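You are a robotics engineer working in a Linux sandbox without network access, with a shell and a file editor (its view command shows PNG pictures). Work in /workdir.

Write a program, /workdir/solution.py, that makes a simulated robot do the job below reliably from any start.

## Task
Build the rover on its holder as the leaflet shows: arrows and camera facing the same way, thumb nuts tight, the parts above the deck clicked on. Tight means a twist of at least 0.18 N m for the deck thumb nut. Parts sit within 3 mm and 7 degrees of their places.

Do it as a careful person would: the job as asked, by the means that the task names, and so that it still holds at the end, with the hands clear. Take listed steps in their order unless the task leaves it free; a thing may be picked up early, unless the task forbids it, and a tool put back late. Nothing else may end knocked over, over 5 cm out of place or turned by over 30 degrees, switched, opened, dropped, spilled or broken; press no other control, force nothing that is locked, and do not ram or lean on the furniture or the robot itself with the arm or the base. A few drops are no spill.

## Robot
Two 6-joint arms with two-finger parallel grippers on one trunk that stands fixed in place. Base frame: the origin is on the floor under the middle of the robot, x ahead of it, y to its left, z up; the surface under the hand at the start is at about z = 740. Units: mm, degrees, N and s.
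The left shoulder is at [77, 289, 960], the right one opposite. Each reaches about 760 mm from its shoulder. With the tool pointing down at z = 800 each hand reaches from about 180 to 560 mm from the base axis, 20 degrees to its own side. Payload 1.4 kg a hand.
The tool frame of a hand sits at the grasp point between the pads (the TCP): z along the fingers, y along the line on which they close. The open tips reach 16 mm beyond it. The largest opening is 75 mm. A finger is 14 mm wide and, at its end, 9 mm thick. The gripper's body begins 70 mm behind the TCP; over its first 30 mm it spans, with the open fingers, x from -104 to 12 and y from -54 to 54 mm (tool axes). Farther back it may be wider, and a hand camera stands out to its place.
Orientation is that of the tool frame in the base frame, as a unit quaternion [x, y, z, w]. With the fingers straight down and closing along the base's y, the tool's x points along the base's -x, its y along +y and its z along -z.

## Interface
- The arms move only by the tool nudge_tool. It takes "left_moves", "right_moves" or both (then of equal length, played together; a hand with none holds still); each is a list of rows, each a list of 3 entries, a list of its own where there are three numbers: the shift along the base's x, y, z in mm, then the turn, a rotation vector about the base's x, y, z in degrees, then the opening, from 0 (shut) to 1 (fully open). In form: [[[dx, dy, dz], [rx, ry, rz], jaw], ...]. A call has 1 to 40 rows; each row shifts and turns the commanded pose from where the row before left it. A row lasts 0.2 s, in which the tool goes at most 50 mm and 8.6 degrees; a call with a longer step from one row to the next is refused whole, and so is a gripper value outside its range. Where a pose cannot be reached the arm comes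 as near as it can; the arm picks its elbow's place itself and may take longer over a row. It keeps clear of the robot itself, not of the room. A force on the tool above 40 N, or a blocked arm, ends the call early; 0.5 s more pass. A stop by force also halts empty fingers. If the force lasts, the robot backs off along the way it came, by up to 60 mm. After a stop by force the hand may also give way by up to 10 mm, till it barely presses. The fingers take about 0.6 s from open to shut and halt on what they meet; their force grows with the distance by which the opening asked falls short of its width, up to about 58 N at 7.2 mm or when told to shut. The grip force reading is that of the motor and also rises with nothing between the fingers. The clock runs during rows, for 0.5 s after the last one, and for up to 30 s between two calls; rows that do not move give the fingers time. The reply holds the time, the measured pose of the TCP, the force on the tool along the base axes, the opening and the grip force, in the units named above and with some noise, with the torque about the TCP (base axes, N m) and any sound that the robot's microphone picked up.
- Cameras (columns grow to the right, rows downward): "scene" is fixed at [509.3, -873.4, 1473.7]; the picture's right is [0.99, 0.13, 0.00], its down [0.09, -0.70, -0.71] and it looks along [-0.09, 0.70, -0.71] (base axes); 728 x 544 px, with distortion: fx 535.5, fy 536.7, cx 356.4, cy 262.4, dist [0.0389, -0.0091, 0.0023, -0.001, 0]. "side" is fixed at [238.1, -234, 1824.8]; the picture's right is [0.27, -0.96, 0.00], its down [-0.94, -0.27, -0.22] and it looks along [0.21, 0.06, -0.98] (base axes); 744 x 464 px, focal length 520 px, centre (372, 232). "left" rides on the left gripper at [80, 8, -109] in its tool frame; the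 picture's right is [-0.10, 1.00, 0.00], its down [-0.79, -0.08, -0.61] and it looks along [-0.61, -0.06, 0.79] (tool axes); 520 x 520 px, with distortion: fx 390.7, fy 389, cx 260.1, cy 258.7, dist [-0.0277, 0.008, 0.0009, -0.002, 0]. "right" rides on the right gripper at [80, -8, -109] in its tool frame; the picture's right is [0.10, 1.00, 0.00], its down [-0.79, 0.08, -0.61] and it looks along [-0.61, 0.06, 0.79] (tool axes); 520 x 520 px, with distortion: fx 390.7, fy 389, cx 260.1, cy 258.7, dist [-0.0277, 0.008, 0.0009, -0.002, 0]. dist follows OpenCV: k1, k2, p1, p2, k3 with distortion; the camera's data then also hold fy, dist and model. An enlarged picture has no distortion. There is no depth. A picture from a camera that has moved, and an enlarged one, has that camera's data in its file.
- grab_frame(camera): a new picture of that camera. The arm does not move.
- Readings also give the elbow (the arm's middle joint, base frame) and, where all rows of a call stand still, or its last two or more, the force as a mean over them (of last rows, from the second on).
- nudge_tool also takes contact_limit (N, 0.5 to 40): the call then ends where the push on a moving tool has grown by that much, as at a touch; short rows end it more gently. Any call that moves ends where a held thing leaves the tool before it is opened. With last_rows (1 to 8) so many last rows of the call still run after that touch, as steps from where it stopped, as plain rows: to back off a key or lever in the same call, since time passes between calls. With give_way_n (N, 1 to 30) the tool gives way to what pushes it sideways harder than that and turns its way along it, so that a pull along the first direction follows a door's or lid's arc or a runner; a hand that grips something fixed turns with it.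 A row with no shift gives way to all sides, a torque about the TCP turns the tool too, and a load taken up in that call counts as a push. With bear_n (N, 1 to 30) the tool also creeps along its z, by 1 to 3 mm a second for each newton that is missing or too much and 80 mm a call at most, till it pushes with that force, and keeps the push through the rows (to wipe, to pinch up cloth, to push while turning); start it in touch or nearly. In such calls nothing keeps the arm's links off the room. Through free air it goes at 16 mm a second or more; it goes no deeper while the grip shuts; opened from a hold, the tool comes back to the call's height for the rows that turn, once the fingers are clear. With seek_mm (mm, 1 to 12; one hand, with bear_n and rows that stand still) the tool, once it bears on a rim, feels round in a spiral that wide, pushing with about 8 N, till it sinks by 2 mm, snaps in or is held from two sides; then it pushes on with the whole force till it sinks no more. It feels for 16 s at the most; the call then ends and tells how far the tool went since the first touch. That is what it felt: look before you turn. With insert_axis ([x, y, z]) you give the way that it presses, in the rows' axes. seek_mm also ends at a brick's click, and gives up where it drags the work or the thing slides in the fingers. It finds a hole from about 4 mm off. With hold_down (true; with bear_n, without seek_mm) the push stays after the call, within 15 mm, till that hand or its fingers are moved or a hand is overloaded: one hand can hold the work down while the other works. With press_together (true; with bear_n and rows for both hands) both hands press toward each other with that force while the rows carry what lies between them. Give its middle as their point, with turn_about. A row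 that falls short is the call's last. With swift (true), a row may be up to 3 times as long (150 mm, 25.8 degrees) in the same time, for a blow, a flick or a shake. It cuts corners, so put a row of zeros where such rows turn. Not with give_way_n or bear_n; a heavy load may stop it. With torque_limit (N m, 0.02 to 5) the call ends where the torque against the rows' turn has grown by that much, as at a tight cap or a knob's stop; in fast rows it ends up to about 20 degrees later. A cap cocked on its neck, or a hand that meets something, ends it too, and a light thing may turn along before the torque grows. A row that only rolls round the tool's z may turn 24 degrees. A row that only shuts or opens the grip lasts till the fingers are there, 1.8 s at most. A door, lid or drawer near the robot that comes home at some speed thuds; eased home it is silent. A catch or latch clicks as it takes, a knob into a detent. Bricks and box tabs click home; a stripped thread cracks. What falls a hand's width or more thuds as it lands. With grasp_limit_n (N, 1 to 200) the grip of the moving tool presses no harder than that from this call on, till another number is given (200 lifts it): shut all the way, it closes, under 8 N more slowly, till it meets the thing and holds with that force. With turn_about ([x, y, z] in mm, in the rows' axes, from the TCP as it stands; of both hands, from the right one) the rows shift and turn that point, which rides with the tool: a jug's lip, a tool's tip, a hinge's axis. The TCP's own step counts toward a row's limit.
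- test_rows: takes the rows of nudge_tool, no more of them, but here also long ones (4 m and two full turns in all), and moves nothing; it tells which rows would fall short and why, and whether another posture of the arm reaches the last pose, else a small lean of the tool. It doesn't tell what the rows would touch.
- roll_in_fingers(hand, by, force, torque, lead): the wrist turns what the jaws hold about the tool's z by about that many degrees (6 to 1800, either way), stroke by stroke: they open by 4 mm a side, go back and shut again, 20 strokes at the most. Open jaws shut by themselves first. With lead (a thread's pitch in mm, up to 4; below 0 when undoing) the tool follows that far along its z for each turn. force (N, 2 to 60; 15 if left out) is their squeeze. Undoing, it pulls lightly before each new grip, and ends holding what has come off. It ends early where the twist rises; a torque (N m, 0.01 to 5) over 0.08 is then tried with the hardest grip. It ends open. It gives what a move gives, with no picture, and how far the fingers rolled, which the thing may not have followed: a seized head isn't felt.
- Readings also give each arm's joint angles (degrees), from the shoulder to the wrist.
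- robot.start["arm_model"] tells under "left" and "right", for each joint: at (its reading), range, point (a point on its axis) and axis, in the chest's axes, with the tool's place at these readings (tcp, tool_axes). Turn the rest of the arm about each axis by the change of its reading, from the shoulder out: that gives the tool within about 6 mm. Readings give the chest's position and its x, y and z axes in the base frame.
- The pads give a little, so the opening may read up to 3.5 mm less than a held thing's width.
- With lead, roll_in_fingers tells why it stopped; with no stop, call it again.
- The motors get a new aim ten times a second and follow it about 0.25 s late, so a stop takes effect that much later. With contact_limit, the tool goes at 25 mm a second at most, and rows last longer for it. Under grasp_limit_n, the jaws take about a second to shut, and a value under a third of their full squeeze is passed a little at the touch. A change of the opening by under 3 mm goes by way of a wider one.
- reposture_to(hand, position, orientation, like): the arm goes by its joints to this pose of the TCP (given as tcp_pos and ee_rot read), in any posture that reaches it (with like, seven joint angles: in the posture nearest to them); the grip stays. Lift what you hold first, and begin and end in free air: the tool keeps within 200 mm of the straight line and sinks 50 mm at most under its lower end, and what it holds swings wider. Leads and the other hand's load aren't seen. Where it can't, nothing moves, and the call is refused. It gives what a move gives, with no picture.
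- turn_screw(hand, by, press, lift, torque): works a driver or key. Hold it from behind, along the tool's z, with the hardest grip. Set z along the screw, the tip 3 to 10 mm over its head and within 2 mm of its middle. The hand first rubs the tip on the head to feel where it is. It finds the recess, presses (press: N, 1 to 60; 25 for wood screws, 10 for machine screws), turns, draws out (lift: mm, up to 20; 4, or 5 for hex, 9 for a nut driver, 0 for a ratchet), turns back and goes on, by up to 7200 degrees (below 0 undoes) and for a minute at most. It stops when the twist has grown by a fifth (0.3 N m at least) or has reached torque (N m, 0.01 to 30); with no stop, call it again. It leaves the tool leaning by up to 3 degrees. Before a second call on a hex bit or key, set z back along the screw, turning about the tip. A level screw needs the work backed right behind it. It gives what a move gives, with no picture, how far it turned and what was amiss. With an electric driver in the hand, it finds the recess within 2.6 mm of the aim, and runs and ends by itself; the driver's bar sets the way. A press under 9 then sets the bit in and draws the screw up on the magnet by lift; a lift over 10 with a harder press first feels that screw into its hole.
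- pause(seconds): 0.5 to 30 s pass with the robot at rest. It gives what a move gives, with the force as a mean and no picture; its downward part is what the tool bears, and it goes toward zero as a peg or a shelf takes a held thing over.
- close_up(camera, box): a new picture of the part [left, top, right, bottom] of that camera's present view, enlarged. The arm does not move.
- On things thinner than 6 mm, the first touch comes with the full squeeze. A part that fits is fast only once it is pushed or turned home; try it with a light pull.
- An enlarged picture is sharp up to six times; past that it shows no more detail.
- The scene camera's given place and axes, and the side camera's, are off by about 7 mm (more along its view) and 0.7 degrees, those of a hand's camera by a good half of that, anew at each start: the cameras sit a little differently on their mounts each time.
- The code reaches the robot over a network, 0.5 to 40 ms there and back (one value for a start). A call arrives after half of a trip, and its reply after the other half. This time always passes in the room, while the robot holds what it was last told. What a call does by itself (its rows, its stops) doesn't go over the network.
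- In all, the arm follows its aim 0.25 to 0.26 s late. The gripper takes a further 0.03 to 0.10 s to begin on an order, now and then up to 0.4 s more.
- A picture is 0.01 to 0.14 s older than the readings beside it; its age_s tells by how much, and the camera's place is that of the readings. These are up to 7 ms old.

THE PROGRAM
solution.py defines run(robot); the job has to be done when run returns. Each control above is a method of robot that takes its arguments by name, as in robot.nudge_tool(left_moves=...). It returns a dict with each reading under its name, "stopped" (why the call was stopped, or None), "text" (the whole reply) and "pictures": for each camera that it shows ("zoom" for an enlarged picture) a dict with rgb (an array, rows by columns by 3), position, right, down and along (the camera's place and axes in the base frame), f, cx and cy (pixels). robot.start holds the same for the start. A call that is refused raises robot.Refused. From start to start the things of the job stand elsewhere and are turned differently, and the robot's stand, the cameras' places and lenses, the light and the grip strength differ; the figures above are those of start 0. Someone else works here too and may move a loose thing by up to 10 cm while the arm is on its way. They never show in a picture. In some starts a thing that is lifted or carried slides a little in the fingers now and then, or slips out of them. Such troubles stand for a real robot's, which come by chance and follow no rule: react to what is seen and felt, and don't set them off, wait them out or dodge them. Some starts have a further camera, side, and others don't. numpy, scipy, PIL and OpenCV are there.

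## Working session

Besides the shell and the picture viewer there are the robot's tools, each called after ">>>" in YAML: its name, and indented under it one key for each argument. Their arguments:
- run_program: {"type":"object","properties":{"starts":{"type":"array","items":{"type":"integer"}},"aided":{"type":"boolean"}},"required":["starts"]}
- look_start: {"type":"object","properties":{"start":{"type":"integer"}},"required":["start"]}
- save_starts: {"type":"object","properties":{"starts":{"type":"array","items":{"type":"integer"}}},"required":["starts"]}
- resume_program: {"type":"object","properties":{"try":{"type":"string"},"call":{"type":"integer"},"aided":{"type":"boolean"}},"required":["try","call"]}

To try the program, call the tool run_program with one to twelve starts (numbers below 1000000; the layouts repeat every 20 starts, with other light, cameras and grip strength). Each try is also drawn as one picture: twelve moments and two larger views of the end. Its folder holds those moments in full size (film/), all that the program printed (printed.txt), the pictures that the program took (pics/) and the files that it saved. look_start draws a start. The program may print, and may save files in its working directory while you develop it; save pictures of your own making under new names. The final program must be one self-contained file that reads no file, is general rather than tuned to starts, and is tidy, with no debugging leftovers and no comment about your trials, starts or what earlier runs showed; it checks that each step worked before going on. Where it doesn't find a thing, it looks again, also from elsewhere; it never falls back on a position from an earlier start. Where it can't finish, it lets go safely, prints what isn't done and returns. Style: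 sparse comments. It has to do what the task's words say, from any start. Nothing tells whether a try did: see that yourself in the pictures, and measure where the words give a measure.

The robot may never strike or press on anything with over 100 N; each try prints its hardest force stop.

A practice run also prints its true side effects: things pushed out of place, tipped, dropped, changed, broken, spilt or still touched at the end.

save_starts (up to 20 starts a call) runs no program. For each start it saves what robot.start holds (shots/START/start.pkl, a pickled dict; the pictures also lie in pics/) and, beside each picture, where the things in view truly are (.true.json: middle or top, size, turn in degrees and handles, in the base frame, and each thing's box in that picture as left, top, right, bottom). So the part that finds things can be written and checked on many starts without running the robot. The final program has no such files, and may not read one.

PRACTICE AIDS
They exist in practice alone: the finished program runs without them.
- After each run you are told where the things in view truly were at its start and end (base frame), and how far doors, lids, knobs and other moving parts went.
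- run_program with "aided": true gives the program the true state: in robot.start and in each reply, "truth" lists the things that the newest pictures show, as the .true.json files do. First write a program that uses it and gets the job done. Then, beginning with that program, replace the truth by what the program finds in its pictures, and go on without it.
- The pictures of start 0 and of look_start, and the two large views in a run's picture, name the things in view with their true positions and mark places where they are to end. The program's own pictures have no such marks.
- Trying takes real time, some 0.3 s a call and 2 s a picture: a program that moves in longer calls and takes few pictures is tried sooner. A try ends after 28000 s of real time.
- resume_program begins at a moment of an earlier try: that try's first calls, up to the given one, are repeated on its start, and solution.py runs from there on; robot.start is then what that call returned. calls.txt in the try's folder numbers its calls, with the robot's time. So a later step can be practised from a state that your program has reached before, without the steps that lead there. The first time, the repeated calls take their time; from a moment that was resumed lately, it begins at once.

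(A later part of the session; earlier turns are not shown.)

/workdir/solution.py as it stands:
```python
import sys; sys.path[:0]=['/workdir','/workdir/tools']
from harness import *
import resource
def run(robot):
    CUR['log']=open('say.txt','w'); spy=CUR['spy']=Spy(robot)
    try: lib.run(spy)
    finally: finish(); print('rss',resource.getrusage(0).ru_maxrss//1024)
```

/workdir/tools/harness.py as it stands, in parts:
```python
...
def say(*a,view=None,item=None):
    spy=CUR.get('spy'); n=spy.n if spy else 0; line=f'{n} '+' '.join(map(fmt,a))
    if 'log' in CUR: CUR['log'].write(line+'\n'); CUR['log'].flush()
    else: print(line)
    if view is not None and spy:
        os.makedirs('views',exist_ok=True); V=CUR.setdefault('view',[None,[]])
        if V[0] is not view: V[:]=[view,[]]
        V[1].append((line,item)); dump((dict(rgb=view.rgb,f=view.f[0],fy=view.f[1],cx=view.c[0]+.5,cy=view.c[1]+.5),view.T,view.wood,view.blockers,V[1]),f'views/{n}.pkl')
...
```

```bash
cd /workdir; cp -r src /tmp/src_044; python3 tools/digest.py $(cd runs; ls -d 044*) | cut -c1-900; grep "inspect spacer" runs/044_start227/say.txt | cut -c1-120; cat src/75_fit_in.py
```

```text
##### 044_start220
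?
63 t146 drag board r:
71 t173 drag board r: gone(mast) 
80 t198 aside board r:ggggg
94 t218 aside board r:ggg<stopped in row 1 (right hand> C-2 hv
112 t244 battery r s0 c0.8 15/15:ggg
122 t262 battery r s0 c1.5 15/15:gg<stopped in row 1 (right hand> C-1 hvrrrvh!
145 t298 drive l s1 c0.8 5/15:gg C-1 hvh!
164 t332 drive r s0 c1.8 34/15:ggggg C-1 hhvh!
191 t372 drive l sN c8.0 55/56:ggg C-0 hv
211 t410 drive r s2 c0.9 3/22:gg C-1 hvrrrrh!
235 t453 spacer r s0 c0.2 2/0:ggg C-2 hvvvrrrrrvvh!
264 t502 spacer l sN c0.5 1/0:gg C-2 hv
282 t532 spacer r s1 c0.2 0/0:gg C-3 hvvvrrrrvrrvvh!
312 t587 spacer l sN c0.8 1/0:gg C-2 hv
330 t617 spacer r s2 c0.6 8/8:g
338 t636 spacer r s2 c0.6 8/8:gg C-2 hvvvrrrrrrvrvvh! I
373 t703 deck r s0 c0.3 2/0:gg<stopped in row 1 (right hand> C-1 hvrvh!
395 t736 nut r s0 c1.0 8/8:ggg
404 t753 nut r s0 c1.4 16/15:ggg C-1 hvvvrp1ooooooooTtttttt
480 t997 nut l sN c0.9 1/0:gg C-2 h<stopped in row 10 (left hand> LOST ?
499 t1034 nut r s1 c0.4 0/0:gg C-2 hvvvp0oooooooTttttoTttttoTtttt
586 t1299 nut l s2 c4.6 30/30:ggg C-2 hvvvp2oooooooooooooooooooooTttttttttt
730 t1669 button r s0 c0.9 8/8:gg<stopped in row 1 (right hand> C-1 hvvvvvvvvvvvvvvvvv*v
766 t1734 board r s0 c0.4 0/0:ggg C-2 hvvvrrr*r
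791 t1780 mast r s0 c0.5 8/8:ggg C-1 hvvvv*
817 t1833 camera r sN c1.0 23/22:ggg C-1 hv
837 t1868 camera r s0 c0.2 8/8:gg C-1 hvvvrrrrvrrrrvp7vhhv
880 t1948 camera r s0 c0.6 8/8:gg C1 hvvvrr* I
##### 044_start224
59 t121 battery l s0 c5.5 30/30:ggg C-1 <stopped in row 9 (left hand)> LOST ?
77 t168 battery l s0 c5.9 34/34:ggg C-1 hvvh!
97 t198 drive r s2 c1.0 3/22:gg C-0 hvvh!p7vhvrrrrvh!p7vhvrrrrrvh!
147 t276 drive l s1 c1.0 19/0:gg C8 
160 t296 drive l s1 c1.1 12/8:gg C-0 hvrh!
178 t324 drive l sN c6.3 53/33:gg C-0 hv
194 t352 drive l s0 c2.2 42/22:gg C-0 hvrh!
213 t385 spacer l s0 c0.2 1/0:gg C-2 hvvvvvh!
235 t424 spacer l s1 c1.3 16/15:ggg
245 t442 spacer l s1 c1.9 23/22:gg C-2 hvvvrrrrvvh!
271 t491 spacer l sN c3.8 38/38:ggg
281 t506 spacer l sN c4.9 44/45: LOST ?
285 t513 spacer l sN c3.5 38/38:ggg C-1 hv
303 t537 spacer l s2 c1.1 15/15:gg C-2 hvvvrrrvvh! I
332 t592 deck l s0 c0.5 0/0:gggg C-1 hvvh!
357 t629 nut l s0 c0.4 0/0:gg C-2 hvvvp1oooooooTttttoTttttTttoTttt
444 t891 nut l s1 c2.5 24/22:gg C-1 hvvvrrrrrrrp-0ooooooooooooTttttoTttttt
552 t1170 nut l s2 c5.2 39/38:ggg C-2 hvvvp1ooooooooooooTtttooTttttttttt
661 t1456 button r s0 c0.4 0/0:gg C-1 hvvvvvvvvvvvvv*v
692 t1512 board r s0 c2.7 4/4:g
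698 t1523 board r sN c2.7 8/8:gg C-1 hv
713 t1547 board r s0 c1.0 15/15:gg C-2 hvvvrrrrvrrrrvp8vhvvvr*r
753 t1616 mast r s0 c0.7 15/15:gg C-1 hvvvv*
777 t1662 camera r sN c1.0 2/0:gg C-1 hv
797 t1691 camera l s0 c0.7 15/15:gg C-1 hvvvrrrrv* I
##### 044_start226
???
66 t150 aside nut r:ggg C-2 hv
85 t185 aside nut l:gg C-2 hv
104 t222 aside board r:g
111 t240 aside board r:ggg
120 t252 aside board r:gg C1 hv
136 t278 battery l sN c1.3 1/0:gg C-1 hv
153 t312 battery r s0 c0.5 0/0:ggg<stopped in row 1 (right hand> C-1 hvrrrrh!
179 t355 drive r s1 c1.4 35/0:gg C-0 hvh!
197 t387 drive l sN c2.5 5/4:ggg C-1 hv
216 t424 drive r s0 c1.6 27/8:gg<stopped in row 1 (right hand> C-1 hvrrrrh!
241 t469 drive r sN c5.7 27/29:gg C-1 hv
257 t497 drive r s2 c0.5 12/8:gg<stopped in row 1 (right hand> C-1 hvh!
275 t524 spacer r s0 c0.2 0/0:gg C-2 hvvvrrvvh!
299 t567 spacer r s1 c0.2 1/0:gg C-1 hvvvvvh!
321 t607 spacer l sN c0.5 0/0:gggg C-2 hv
342 t639 spacer r s2 c0.2 0/0:gg C-2 hvvvvvh! I
370 t687 deck r s0 c0.3 1/0:gg C-1 hvrrvh!
392 t728 nut r s0 c0.4 0/0:gg C-2 hvvvrrrp1ooooooooTttoTtt
472 t974 nut r s1 c0.4 1/0:ggg C-1 hvvvrrp1oooooooTttttooTtt
554 t1228 nut r s2 c1.5 15/15:ggg C-2 hvvvrrrrrp1oooooooTttttTttttoTttttoTttttTttttt
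660 t1526 button r s0 c0.9 7/8:gg C-0 hvvvvvvvvvvvvvvvvvv*v
694 t1586 board r s0 c0.5 1/0:ggg C-2 hvv*v
715 t1624 mast r s0 c2.6 30/30:g
722 t1637 mast r s0 c3.1 36/38:ggg C-1 hvvvrrrrvrrrrrvp6vhvvvrvv*
769 t1715 camera r s0 c1.4 30/30:gg
784 t1743 camera r s0 c2.1 28/30:
792 t1758 camera r s0 c2.5 29/30:
801 t1779 drag camera r:
812 t1798 camera r s0 c0.1 6/8:ggg C-1 hvvvrrrrvrrrrvp11vhvvvr* I
##### 044_start227
59 t118 aside camera r:gggg C1 hv
81 t172 battery r s0 c0.5 1/0: LOST ?
88 t185 battery l sN c3.3 0/0:ggg C-1 hv
107 t221 battery r s0 c0.4 0/0:gg C-1 hvh!
126 t258 drive l s1 c1.4 3/22:gg C-1 hvvh!
146 t295 drive l sN c4.5 33/33:gg C-0 hv
162 t324 drive r s2 c1.7 3/22:gggg C-1 hvh!
190 t371 drag drive l:
199 t389 drive l sN c6.4 41/42:gg C0 hv
215 t416 drive r s0 c1.9 19/0:gggg C-0 hvrrrrrh!
243 t465 spacer l s0 c1.3 14/15:ggg C-2 hvvvvvh!
269 t508 spacer r s1 c1.9 23/22:gg C-1 hvvvvvh!
293 t554 spacer l sN c0.8 0/0:gg C-1 hv
311 t587 spacer r s2 c0.5 8/8:ggggg C-2 hvvvvvh! I
345 t646 deck r s0 c0.3 1/0:ggg<stopped in row 1 (right hand> C-1 hvvh!
368 t680 nut r s0 c1.4 8/8:ggg C-2 hvvvrp0ooooooooTtt
440 t908 nut l sN c1.2 0/0:gg C-2 hv
457 t942 nut r s1 c0.4 0/0:ggg C-2 hvvvp1ooooooooTttttoTttttttt
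545 t1206 nut r s2 c2.9 23/22:gg C-2 hhvvvrrrrp0ooooooooooTttttoTttttt
644 t1492 button r sN c2.8 30/30:ggggg C-0 hv
665 t1522 button r s0 c0.4 0/0:ggg C-1 hhvvvvvvvvvvvvvvvv*
702 t1581 board r s0 c0.7 0/0:gg C-2 hvvvr*r
723 t1618 mast r s0 c0.2 7/8:ggg C-1 hvvvv*
757 t1685 camera r s0 c0.1 7/8:
762 t1694 camera l sN c3.8 53/38:gg C1 hhv
788 t1742 camera r s0 c0.1 8/8:gg C-1 hvvv* I
##### 044_start231
61 t155 drag board r:
70 t171 aside camera r:ggg C-1 hv
88 t198 battery l sN c1.0 0/0:gg<stopped in row 1 (left hand)> C-1 hv
106 t226 battery r s0 c0.4 0/0:gg<stopped in row 1 (right hand> C-1 hvh!
126 t260 drive l s1 c1.7 20/0:gg C0 hvrrrrh!
150 t306 drive l sN c2.3 27/27:gg C-0 hv
166 t331 drive r s2 c0.8 19/0:gggg C-1 hvh!
189 t370 drive l sN c3.6 28/27:gg<stopped in row 1 (left hand)><stopped (left hand): the hel> C-1 hv
208 t400 drive r s0 c1.8 34/15:gg C-1 hvh!
227 t432 spacer r s0 c0.2 1/0:gg C-2 hvvvvvh!
249 t475 spacer r s1 c0.7 7/8:ggg C-2 hvvvvvh!
273 t516 spacer l sN c1.3 1/0:gg C-2 hv
290 t547 spacer r s2 c1.0 8/8:gggg C-2 hvvvvvh! I
323 t605 deck r s0 c0.3 0/0:gg C-1 hvvh!
343 t637 nut r s0 c0.4 0/0:ggg C-2 hvvvp-1oooooooooTttttttttt
426 t881 nut l sN c1.2 0/0:gg C-2 hv
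443 t910 nut r s1 c0.7 8/8:ggg C-2 hvvvp1oooooooooTttttttttt
527 t1153 nut l sN c3.6 1/0:gg C-2 hv
544 t1184 nut r s2 c2.9 22/22:gg C-1 hvvvrrrp0ooooooooooooooooTttt
657 t1488 button r sN c2.8 30/30:
661 t1498 button r sN c3.8 36/38:gg C-1 hv
676 t1520 button r s0 c0.4 0/0:ggg C-1 hhvvvvvvvvvvvvvvvvvvv*
716 t1589 board r s0 c1.6 15/15:gggg C-2 hhvvvrrrrvrrrrr*rv
753 t1648 mast r s0 c4.5 45/45:ggggg
767 t1667 mast r sN c5.3 56/60: LOST ?
771 t1674 mast r sN c4.1 53/52:gggg C-1 hv
791 t1706 mast r s0 c0.1 0/0:gg C-1 hvvvrrrrv*
820 t1757 camera r s0 c0.5 15/15:gg C-1 hvvvrrrrv* I
##### 044_start232
?
74 t163 drag board r:
83 t181 aside board r:ggg C-1 hv
101 t210 battery r s0 c2.0 30/30:ggg<stopped in row 1 (right hand> C-1 hvrvh!
123 t246 drive l s1 c1.9 21/22:gg C-1 hvh!
142 t281 drive l sN c2.3 3/3:gg C-0 hv
158 t305 drive r s2 c0.9 19/0:gg C-1 hvh!
177 t341 drive l sN c3.7 29/11:ggg C-0 hv
197 t375 drive r s0 c1.4 27/8:gg C-1 hvh!
216 t409 spacer r s0 c0.5 7/8:gg C-2 hvvvvvh!
238 t450 spacer l sN c0.8 8/8:gg C-2 hv
255 t480 spacer r s1 c0.2 0/0:gg C-2 hvvvvvh!
278 t521 spacer l sN c2.9 37/38:ggg C-2 hhv
300 t558 spacer r s2 c0.6 8/8:gg C-2 hvvvvvh! I
329 t611 deck r s0 c0.3 1/0:ggg C-1 hvvh!
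351 t644 nut r s0 c0.4 0/0:gggg C-2 hvvvp-0oooooooooTtttttt
433 t889 nut r s1 c0.4 0/0:ggg C-2 hvvvp0oooooooTttttooTttttttttttttt
524 t1156 nut l sN c2.5 0/0:gg C-2 hv
541 t1184 nut r s2 c1.8 15/15:gg C-2 hvvvrrrrrrrp-0ooooooooooTttttTtttt
636 t1444 button r s0 c0.4 0/0:gg C-1 hvvvvvvvvvvvvvv*
667 t1502 board r s0 c0.4 1/0:ggg C-2 hvvvrrr*r
692 t1547 mast r s0 c0.0 1/0:gg C-1 hvvvrrrrv*
724 t1604 camera r s0 c0.7 8/8: LOST 
730 t1620 camera r sN c6.7 59/60:gg C-2 hv
753 t1659 camera r s0 c0.2 8/8:gg C-1 hvvvrr* I
##### 044_start237
59 t111 aside nut r:gg C-1 hv
76 t166 battery r s0 c1.3 22/22:gg C-1 hhv
96 t208 battery r s0 c0.4 0/0:gg<stopped in row 1 (right hand> C-1 hvh!
114 t235 drive l s1 c1.9 19/0:gg C0 <stopped in row 6 (left hand)> LOST ?
128 t259 drive l s1 c1.8 20/0:gg C0 hvh!
145 t291 drive l sN c2.4 3/3:gg C-0 hv
161 t317 drive r s2 c0.7 12/8:gggg C-1 hvh!
184 t355 drive l sN c7.3 33/57:gggg<stopped in row 1 (left hand)> C-1 hv
207 t390 drive r s0 c1.4 27/8:ggg C-1 hvh!
228 t423 spacer r s0 c0.2 1/0:ggg C-2 hvvvvvh!
252 t462 spacer r s1 c0.6 8/8:gg C-2 hvvvvvh!
274 t503 spacer l sN c0.8 1/0:gg C-2 hv
291 t532 spacer r s2 c0.5 8/8:gg C-2 hvvvrrrrvvh! I
323 t588 deck r s0 c0.3 1/0:gg C-1 <stopped in row 9 (right hand> LOST ?
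340 t620 deck r s0 c0.3 1/0:gg C-1 hvvh!
360 t652 nut r s0 c0.4 0/0:ggg C-1 hvvvrp0oooooooooTtttttttt
443 t900 nut r s1 c0.4 0/0:gg C-2 hvvvrrp0oooooooooTttttttt
524 t1150 nut l sN c6.7 45/45:gg C-2 hhv
543 t1186 nut r s2 c1.6 15/15:gg C-2 hvvvrrp1oooTttttooooTttttoTttttoTttttoTttttttttttt
658 t1489 button r s0 c1.2 15/15:gg C-1 hvvvvvvvvvvvvvvvvv*
692 t1549 board r s0 c1.5 15/15:gg C-1 hvv*v
711 t1579 mast r s0 c0.1 0/0:gg C-1 hvvvrrrv*
738 t1630 camera r sN c3.2 38/38:ggg C-1 hv
758 t1662 camera r s0 c0.1 8/8:gg C-1 hvvvrrrrvrrrrvp8vhvvvrrrrvrrrrvp7vhvvvr* I
##### 044_start298
????
68 t154 aside nut r:ggg C-2 hv
87 t191 drag board r:
96 t211 aside board r:gg C-2 hv
112 t238 battery r s0 c0.4 1/0:gg C-1 hhv
132 t285 battery r s0 c0.4 0/0:gg C-1 hhv
152 t315 battery r s0 c1.1 0/0:gg C-1 hvh!
170 t346 drive r s2 c1.2 5/15:gg<stopped in row 1 (right hand> C-1 hvh!
189 t377 drive l s1 c1.7 23/22:ggg C-1 hvrh!
211 t413 drive l sN c2.4 28/27:ggg C-1 hv
229 t440 drive r s0 c1.0 19/0:ggg C-0 hvrh!
251 t476 spacer r s2 c0.5 7/8:gggg C-2 hvvvvvh!
277 t519 spacer r s0 c1.0 8/8:ggg
287 t533 spacer r s1 c1.2 16/15:gggg C-1 hvvvvvh!
313 t581 spacer l sN c6.3 54/52:ggggg C-2 hv
336 t620 spacer r s0 c0.2 0/0:gggg C-2 hvvvvvh! I
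367 t676 deck r s0 c0.3 1/0:gg C-1 hvvh!
387 t717 nut r s0 c0.4 0/0:gg C-2 hvvvp0ooooooooTtt
456 t940 nut r s1 c0.5 0/0:gg C-2 hvvvp-0oooooooooTttttttt
534 t1186 nut l sN c1.0 1/0:gg C-2 hv
551 t1219 nut r s2 c0.4 0/0:gg C-2 hvvvp-0oooooooTttttooTttttttttttt
640 t1481 button r sN c2.2 30/30:ggg C-0 hv
658 t1508 button r s0 c0.4 0/0:gg C-1 hvvvvvvvvvvvvvvvvvvvvvvvvp7vhvvvvvvvvvvvvvvvvvvvvvvvvp7vhvvvvvvvvvvvv*v
750 t1668 board r s0 c0.4 0/0:gg C-2 hvvvrrrrvrrrrvp7vhvvv*
789 t1734 mast r s0 c0.4 15/15:gggg C-1 hvvvrrrrv*
821 t1787 camera r sN c1.2 22/22:ggg<stopped in row 1 (right hand> C-1 hhv
843 t1819 camera r s0 c0.1 8/8:gg C-1 hvvv* I
##### 044_start310
59 t112 battery r s0 c0.4 0/0:ggg C-1 hvh!
80 t168 drive r s1 c1.2 27/8:
84 t177 drive r s2 c1.7 19/0:gg C0 hvrrrh!
105 t214 drive l s1 c1.9 20/0:gg C0 hvh!
126 t251 drive l sN c2.7 28/27:ggg C-1 hv
144 t279 drive r s0 c1.4 27/8:gg<stopped in row 1 (right hand> C-1 hvh!
164 t314 spacer r s0 c0.3 1/0:gg C-2 hvvvvvh!
185 t352 spacer r s1 c0.5 8/8:gg
194 t370 spacer r s1 c0.7 8/8:gggg C-1 hvvvrrrrvvh!
224 t425 spacer l sN c0.8 1/0:ggg C-1 hv
244 t454 spacer r s2 c0.5 0/0:gg C-1 hvvvvvh! I
272 t511 deck r s0 c0.3 1/0:gg C-1 hvvh!
293 t550 nut l sN c1.1 1/0:gg C-1 hv
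310 t578 nut r s0 c0.4 0/0:ggg C-1 hvvvrp0oooooooooTtttttt
392 t823 nut l sN c1.3 0/0:ggggg C-2 hv
415 t863 nut r s1 c0.4 0/0:g
424 t882 nut r s1 c0.6 7/8:ggg C-2 hvvvrrrrp0oooooooooTttttttt
511 t1159 drag nut l:
520 t1176 drag nut l:
529 t1192 nut l sN c8.1 49/49:ggg
539 t1208 nut l sN c11.6 49/49:gg
546 t1219 drag nut l:
555 t1235 nut l sN c6.3 41/41:ggg C-2 hv
573 t1265 nut r s2 c1.6 15/15:gg C-2 hvvvrrrrp1oooooooTttttoTttttooTttttttt
674 t1558 button r sN c3.0 37/38:gg
682 t1574 button r sN c3.0 37/38:gggg<stopped in row 1 (right hand> C-1 hhv
704 t1608 button r s0 c0.4 0/0:gg
712 t1622 button r s0 c0.5 1/0:gg C-0 hvvvv*v
733 t1657 board r s0 c1.5 23/22:gg
742 t1671 board r s0 c2.2 23/22:ggg C-2 hvvvrrrrvrrrrvp5vhvvvrrrrrrrrp7vhvvvrrrrrrvrrrrvp5vhvvvrrrrrrrrp6vhvvvrrrrvrrrrvp6vhv
858 t1862 board r s0 c1.9 15/15:g
864 t1873 board r s0 c2.5 15/15:gggg C-2 hvvvrrrrrrr*r
895 t1926 mast r sN c6.8 60/60:gggg C-1 hv
915 t1962 mast r s0 c0.0 0/0:ggg C-1 hvvvrrrrvrrrrrv*
951 t2028 camera r sN c0.9 15/15:ggg C-1 hv
971 t2058 camera r s0 c0.1 8/8:gg C-1 <heard: thud stopped in row 2> LOST ?
990 t2092 drag camera r:
1006 t2119 drag camera r:
1026 t2158 camera r sN c4.6 30/60:gg C-1 hv
1048 t2199 camera r s0 c0.1 8/8:ggg C-1 hvvvrrrrv* I
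##### 044_start323
59 t117 battery r s0 c0.4 1/0: LOST ?
67 t163 battery r s0 c0.4 1/0:gg<stopped in row 1 (right hand> C-1 hvh!
85 t192 drive r s0 c1.0 18/0:ggg C10 <right hand out of reach, app>
98 t210 drive r s1 c1.3 19/0:gg
106 t221 drive r s0 c1.7 19/0:ggg C0 hvrrrrrrh!
131 t260 drive r s1 c2.1 11/30:gg C-0 <stopped in row 7 (right hand> LOST ?
146 t284 drive r s1 c1.9 11/30:ggg C-1 hvrrrrh!
169 t323 drive l sN c3.0 1/35:gg C0 hv
187 t357 drive r s2 c0.5 12/8:gg C-1 hvrrrrvh!
212 t402 spacer r s0 c0.2 2/0:gg C-2 hvvvrrvvh!
236 t447 spacer r s1 c0.2 2/0:ggg C-2 hvvvvvh!
260 t486 spacer l sN c5.6 53/52:ggg C-2 hv
280 t520 spacer r s2 c0.2 0/0:ggg C-2 hvvvrrrvvh! I
311 t579 deck r s0 c0.3 1/0:gg C-1 hvvh!
331 t610 nut r s0 c0.4 0/0:ggg C-2 hvvvp1ooooooooTttt
403 t838 nut r s1 c0.4 1/0:ggg C-2 hvvvrrp1oooooooTttttooTtttttttt
492 t1110 nut l sN c1.2 0/0:gg C-2 hv
509 t1142 nut r s2 c0.4 0/0:ggg C-2 hvvvp1oooooooooTtttt
588 t1394 drag button r:
598 t1417 button r sN c3.2 37/38:ggg C-1 hv
620 t1450 button r s0 c0.4 0/0:ggg C-0 hvvvvvvvvvvvv*vv
652 t1504 board r s0 c0.7 8/8:gg C-1 hvvvrrrrvrrrrrv*
683 t1557 mast r s0 c0.6 15/15:ggg C-1 hvvvrrv*
713 t1616 camera r s0 c2.1 30/30:gggg C1 hvvvrrrr*v I
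343 inspect spacer [-0.5 -0.3 1.4 -0.6 -0.2 -0.1] 0.77 0.48 0.89
343 inspect spacer [-0.3 0.1 -0.2 0.4 -0.3 0.1] 0.75 0.64 0.90
343 inspect spacer [-0.3 -0.7 1.0 0.3 0.5 0.1] 0.79 0.59 0.91
345 inspect spacer [-0.1 -0.3 0.5 -4.4 2.6 -0.1] 0.67 0.83 0.89
# ---------------------------------------------------------------- fitting parts

TIGHT = 0.34


class Fitter(Handler):
    def rehearse(self, step, base, move):
        """Sight the base from where the hand will hold a part that hides it."""
        arm = move.arm
        self.travel(arm, arm.nearest_joints(shifted(move.goal @ move.grasp, step.hover * UP)[None])[0])
        goal = self.sight(self.look(arm), base, move.goal)
        if goal is not None:
            move.end = step.site(self.world, move.thing, goal, favoured=goal @ move.grasp)

    def goal_in(self, view, base):
        return self.move.goal if self.held.kind is DECK else self.sight(view, base, self.move.goal)

    def line_up(self, step, base):
        """Hold the thing over its seat and measure both; gives the goal, or None if this grasp will not do."""
        arm, thing, move = self.active, self.held, self.move
        for _ in range(3):
            if not close(thing.T, shifted(move.goal, step.hover * UP), 9, 4):
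                self.carry(shifted(move.goal, step.hover * UP))
            view = self.look(arm)
            if not self.measure_hold(view):
                return None
            site = step.site(self.world, thing, move.end.T, favoured=move.goal @ inv(self.hold), grasps=self.as_held())
            if move.end_at(site, 0, inv(self.hold)) == np.inf:
                return None
            if close(thing.T, shifted(move.goal, step.hover * UP), 12, 9):
                return self.goal_in(view, base)
        return None

    def gauge(self, step, goal):
        """Set the held thing down beside its hole: the height at which it stops tells how far from the camera it really is."""
        arm, site = self.active, self.move.end
        sides = pose(goal[:3, 3] + np.outer([5.5, -5.5], arm.tool[:3, 1] * [1, 1, 0]), goal[:3, :3])
        tools = shifted(sides, step.depth * UP) @ inv(self.hold)
        beside = sides[np.argmax(hand_room(tools, self.move.width, site.fine, site.coarse))]
        for heights in ([10, -9], [-17])[:1 + (step.depth > 20)]:
            error = step.depth - 0.3 - self.lower(beside, np.add(step.depth, heights), 25)[2]
            sight = unit(self.held.T[:3, 3] - (arm.tool @ arm.camera)[:3, 3])
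            say('gauge', error, sight)
            if error < -heights[-1] - 3.3:
                self.hold = inv(arm.tool) @ shifted(self.held.T, (error > -6) * error * sight * sight[2] / (sight[2] ** 2 + 0.05))
                break
        self.lower(beside, [step.depth + 14], 50)

    def insert(self, step, base):
        """Put the held thing into its seat and make it fast; tells whether that worked."""
        for count in range(5):
            goal = self.line_up(step, base)
            if goal is None:
                return False
            self.active.sound = None
            if step.gauged:
                self.gauge(step, goal)
            if step.kind is BUTTON:
                goal = shifted(goal, spin(2, 137 * count)[:, 0] * min(0.4 * count, 1))
            off = self.lower(goal, (step.depth + 10, step.depth - 7), 25)
            entered = off[2] < step.entered and norm(off[:2]) < 4.5 or step.kind is BUTTON
            if not entered and off[2] < step.depth + 7:
                entered = self.feel_for_hole(goal, step.entered if step.gauged else off[2] - 3, 137 * count) or step.kind is NUT
            if entered and self.make_fast(step, base, goal):
                return True
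            self.withdraw(step, goal)
        return False

    def make_fast(self, step, base, goal):
        if step.kind is BUTTON:
            return self.twist_on(step, base, goal)
        return self.screw(self.below(goal)) if step.kind is NUT else self.press_home(step, base, self.below(goal))

    def below(self, goal):
        """The goal, shifted to right under the held thing."""
        return pose(np.r_[self.held.T[:2, 3], goal[2, 3]], goal[:3, :3])

    def withdraw(self, step, goal):
        """Lift the held thing off its seat, a little at a time; if it sticks, leave it there rather than lift the rover."""
        thing = self.held
        while thing.T[2, 3] < goal[2, 3] + step.depth + 3:
            start = self.active.tool
            if self.bears_pull() and self.bears_pull():
                self.active.glide([start], 20)
                self.let_go()
                raise Lost(thing)
        self.active.relax()
        self.lower(pose(np.r_[thing.T[:2, 3], goal[2, 3]], thing.T[:3, :3]), [step.hover], 60)

    def feel_for_hole(self, goal, height, heading=0):
        """Slide the held thing round in a widening spiral; tells whether it sank below the height or was caught."""
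        arm, thing = self.active, self.held
        rim, places = thing.T[2, 3], []
        for turns in np.arange(0, 4, 0.5)[:, None] + np.linspace(0, 0.5, 7)[1:]:
            points = np.r_[goal[:2, 3], rim] + spin(2, heading - 360 * turns)[:, :, 0] * (0.4 + turns[:, None])
            arm.rub(pose(points, goal[:3, :3]) @ inv(self.hold), points[0], 3.0, min(0.15 + 0.1 * turns[0], 0.4))
            self.check_grip()
            places.append(thing.T[:2, 3])
            say('   rub', thing.T[:3, 3] - goal[:3, 3], points[-1] - goal[:3, 3])
            if thing.T[2, 3] < goal[2, 3] + height or turns[0] > 1.2 and norm(np.diff(places[-3:], axis=0)).max() < 1.7:
                return True
        return False

    def press_home(self, step, base, goal):
        """Guide the entered thing down and press it in; on the deck it must click."""
        arm, thing = self.active, self.held
        for height in (step.depth - 22, -1):
            if -2 < height < thing.T[2, 3] - goal[2, 3] - 4:
                off = self.lower(goal, [height], 35)
                if off[2] > height + 5.5 and self.feel_for_hole(goal, off[2] - 3):
                    off = self.lower(goal, [height], 35)
                if off[2] > height + 5.5 or norm(off[:2]) > 4.5:
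                    return False
        if step.base is CHASSIS:
            arm.push(-4 * UP, goal[:3, 3])
            self.check_grip()
            return self.seated(base)
        return self.click_on(goal) or self.bears_pull() and self.seated(base)

    def click_on(self, goal):
        """Push ever harder until this part has snapped on, and with it whatever has popped off below it."""
        arm = self.active
        for force in (7, 12, 17, 17):
            if not self.all_clicked():
                arm.push(-force * UP, goal[:3, 3])
                self.check_grip()
            arm.relax(LIGHT)
            if self.all_clicked():
                break
        return arm.clicked

    def all_clicked(self):
        """Tells whether more snaps than pops were heard since the last part was fitted, and a snap last."""
        return self.active.clicked and sum(arm.clicks for arm in self.arms) > 0

    def bears_pull(self):
        arm = self.active
        arm.relax()
        before = arm.tool[2, 3]
        arm.glide([shifted(arm.tool, 7 * UP)], 20)
        self.check_grip()
        fast = arm.tool[2, 3] - before < 4.3 or arm.force[2] < -5
        say('pull', arm.tool[2, 3] - before, arm.force[2])
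        arm.relax()
        return fast

    def seated(self, base):
        view = self.look(self.active)
        self.measure_hold(view)
        goal = self.goal_in(view, base)
        off = pose_twist(inv(self.move.goal if goal is None else goal) @ self.held.T)
        say('seated', off)
        if self.held.kind is SPACER:
            return norm(off[:2]) < 6 and off[2] < 5
        return norm(off[:2]) < 6 and off[2] < 4 and norm(off[3:5]) < 4

    def arc(self, goal, grasp):
        """Joint angles for the longest clockwise turn about the goal's axis, in steps of 3 degrees."""
        arm, site = self.active, self.move.end
        tools = goal @ pose(R=spin(2, np.arange(240, -241, -3.0))) @ grasp
        q = arm.joints_for(tools)
        room = hand_room(tools, self.move.width + 12, site.fine, site.coarse)
        ends = np.r_[-1, np.nonzero((leeway(q) < 3) | (q[:, 2] < SUPPLE - 3) | (room < min(1, room[80] - 0.5)))[0], len(q)]
        return q[ends[ends < 80].max() + 1:ends[ends > 80].min()]

    def ahead(self, arc):
        """What is left of an arc."""
        return arc[np.argmin(np.abs(arc[:, 5] - self.active.q[5])) + 1:]

    def twist_on(self, step, base, goal):
        """Turn the button on its peg until its square socket sinks over that; where it catches, ease off and push."""
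        arm, thing, pull = self.active, self.held, np.zeros(3)
        for turn in range(0, 101, 5):
            aim = shifted(goal, pull) @ flat(0, 0, 0, -turn)
            if leeway(arm.joints_for(aim @ inv(self.hold))) < 1:
                break
            off = self.lower(aim, [-2], 25)
            pull[:2] = np.clip(0.9 * pull[:2] - 0.5 * (thing.T - goal)[:2, 3], -5, 5)
            say('   off', (thing.T - goal)[:3, 3])
            wedged = off[5] > 1.3 and turn > 0
            if off[2] > step.entered and (wedged or off[2] < step.depth - 2.6):
                arm.push(-8 * UP, goal[:3, 3], arm.joints_for(thing.T @ flat(0, 0, 0, 3 * wedged) @ inv(self.hold), arm.strain()))
                self.check_grip()
                say('eased', thing.T[2, 3] - goal[2, 3])
            if thing.T[2, 3] < goal[2, 3] + step.entered:
                return self.press_home(step, base, self.below(goal @ flat(0, 0, 0, yaw_of(inv(goal) @ thing.T))))
            if off[5] > 3:
                break
        return False

    def screw(self, goal):
        """Start the nut on its thread, then run it down stroke by stroke and tighten it."""
        arm, move, fresh = self.active, self.move, self.move.start.T[2, 3] < goal[2, 3] - 10
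        stroke = arm.paced(self.ahead(self.arc(self.held.T, inv(self.hold))), 90)
        arm.follow(stroke, 2, joint_torques(arm.side, stroke, -3.5 * UP, goal[:3, 3]), torque_limit=0.2)
        self.check_grip()
        say('started', self.held.T[:3, 3] - goal[:3, 3], len(stroke))
        if not self.bears_pull():
            return False
        goal = self.below(goal)
        self.held.T, turned, free_run = goal, 0, 1500 * fresh
        arc = self.arc(shifted(goal, 2 * UP), move.grasp)
        while turned < 3600:
            self.open_hand()
            arm.refresh(250)
            arm.go(arc[len(arc) - len(self.ahead(arc)) - 1::-1], 100)
            arm.set_jaw(0)
            say('regrip', arm.gap - move.width, turned, (arm.tool @ inv(move.grasp))[:3, 3] - goal[:3, 3])
            if abs(arm.gap - move.width) > 5:
                self.let_go()
                raise self.lose(move.thing)
            turned += 3 * len(arc)
            speed, limit = (100, 0.2) if turned < free_run else (65, 0.13)
            while len(self.ahead(arc)) > 2 and not arm.go(self.ahead(arc), speed, torque_limit=limit):
                if self.tighten(arc):
                    return True
            say('stroke', 100 * arm.torque)
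        raise Unfinished('a thumb nut did not get tight')

    def tighten(self, arc):
        """Turn on in small steps while the nut resists; tells whether it is tight."""
        arm = self.active
        for count, q in enumerate(self.ahead(arc)):
            arm.follow([q], hold=3)
            say('tighten', arm.q[5], arm.aim[5] - arm.q[5], 100 * arm.torque, arm.gap)
            if arm.torque[2] > TIGHT:
                return True
            if count > 2 and arm.torque[2] < 0.12:
                break
        return False
```

```bash
cd /workdir && python3 tools/final.py solution.py && cp solution.py /tmp/tidy_045.py && grep -c "say(\|checkpoint\|open(" solution.py; sed -n 1,30p solution.py
```

```text
undefined set()
lines 2641 longest 130 over 130: 0
0
"""Builds the rover: finds the parts by fitting their shapes to camera pictures, then fits them in the leaflet's order."""
import copy
import functools
import itertools
import re

import cv2
import numpy as np
from scipy.ndimage import distance_transform_edt
from scipy.optimize import least_squares
from scipy.spatial import ConvexHull, cKDTree
from scipy.spatial.transform import Rotation

TABLE = 740.0
UP = np.array([0.0, 0.0, 1.0])
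DEG = np.pi / 180


# ---------------------------------------------------------------- poses

def spin(axis, degrees):
    """Rotation matrices about a coordinate axis, for one angle or an array of them."""
    a = np.asarray(degrees, float) * DEG
    i, j = (axis + 1) % 3, (axis + 2) % 3
    R = np.zeros(a.shape + (3, 3))
    R[..., axis, axis] = 1
    R[..., i, i] = R[..., j, j] = np.cos(a)
    R[..., j, i] = np.sin(a)
    R[..., i, j] = -np.sin(a)
    return R
```

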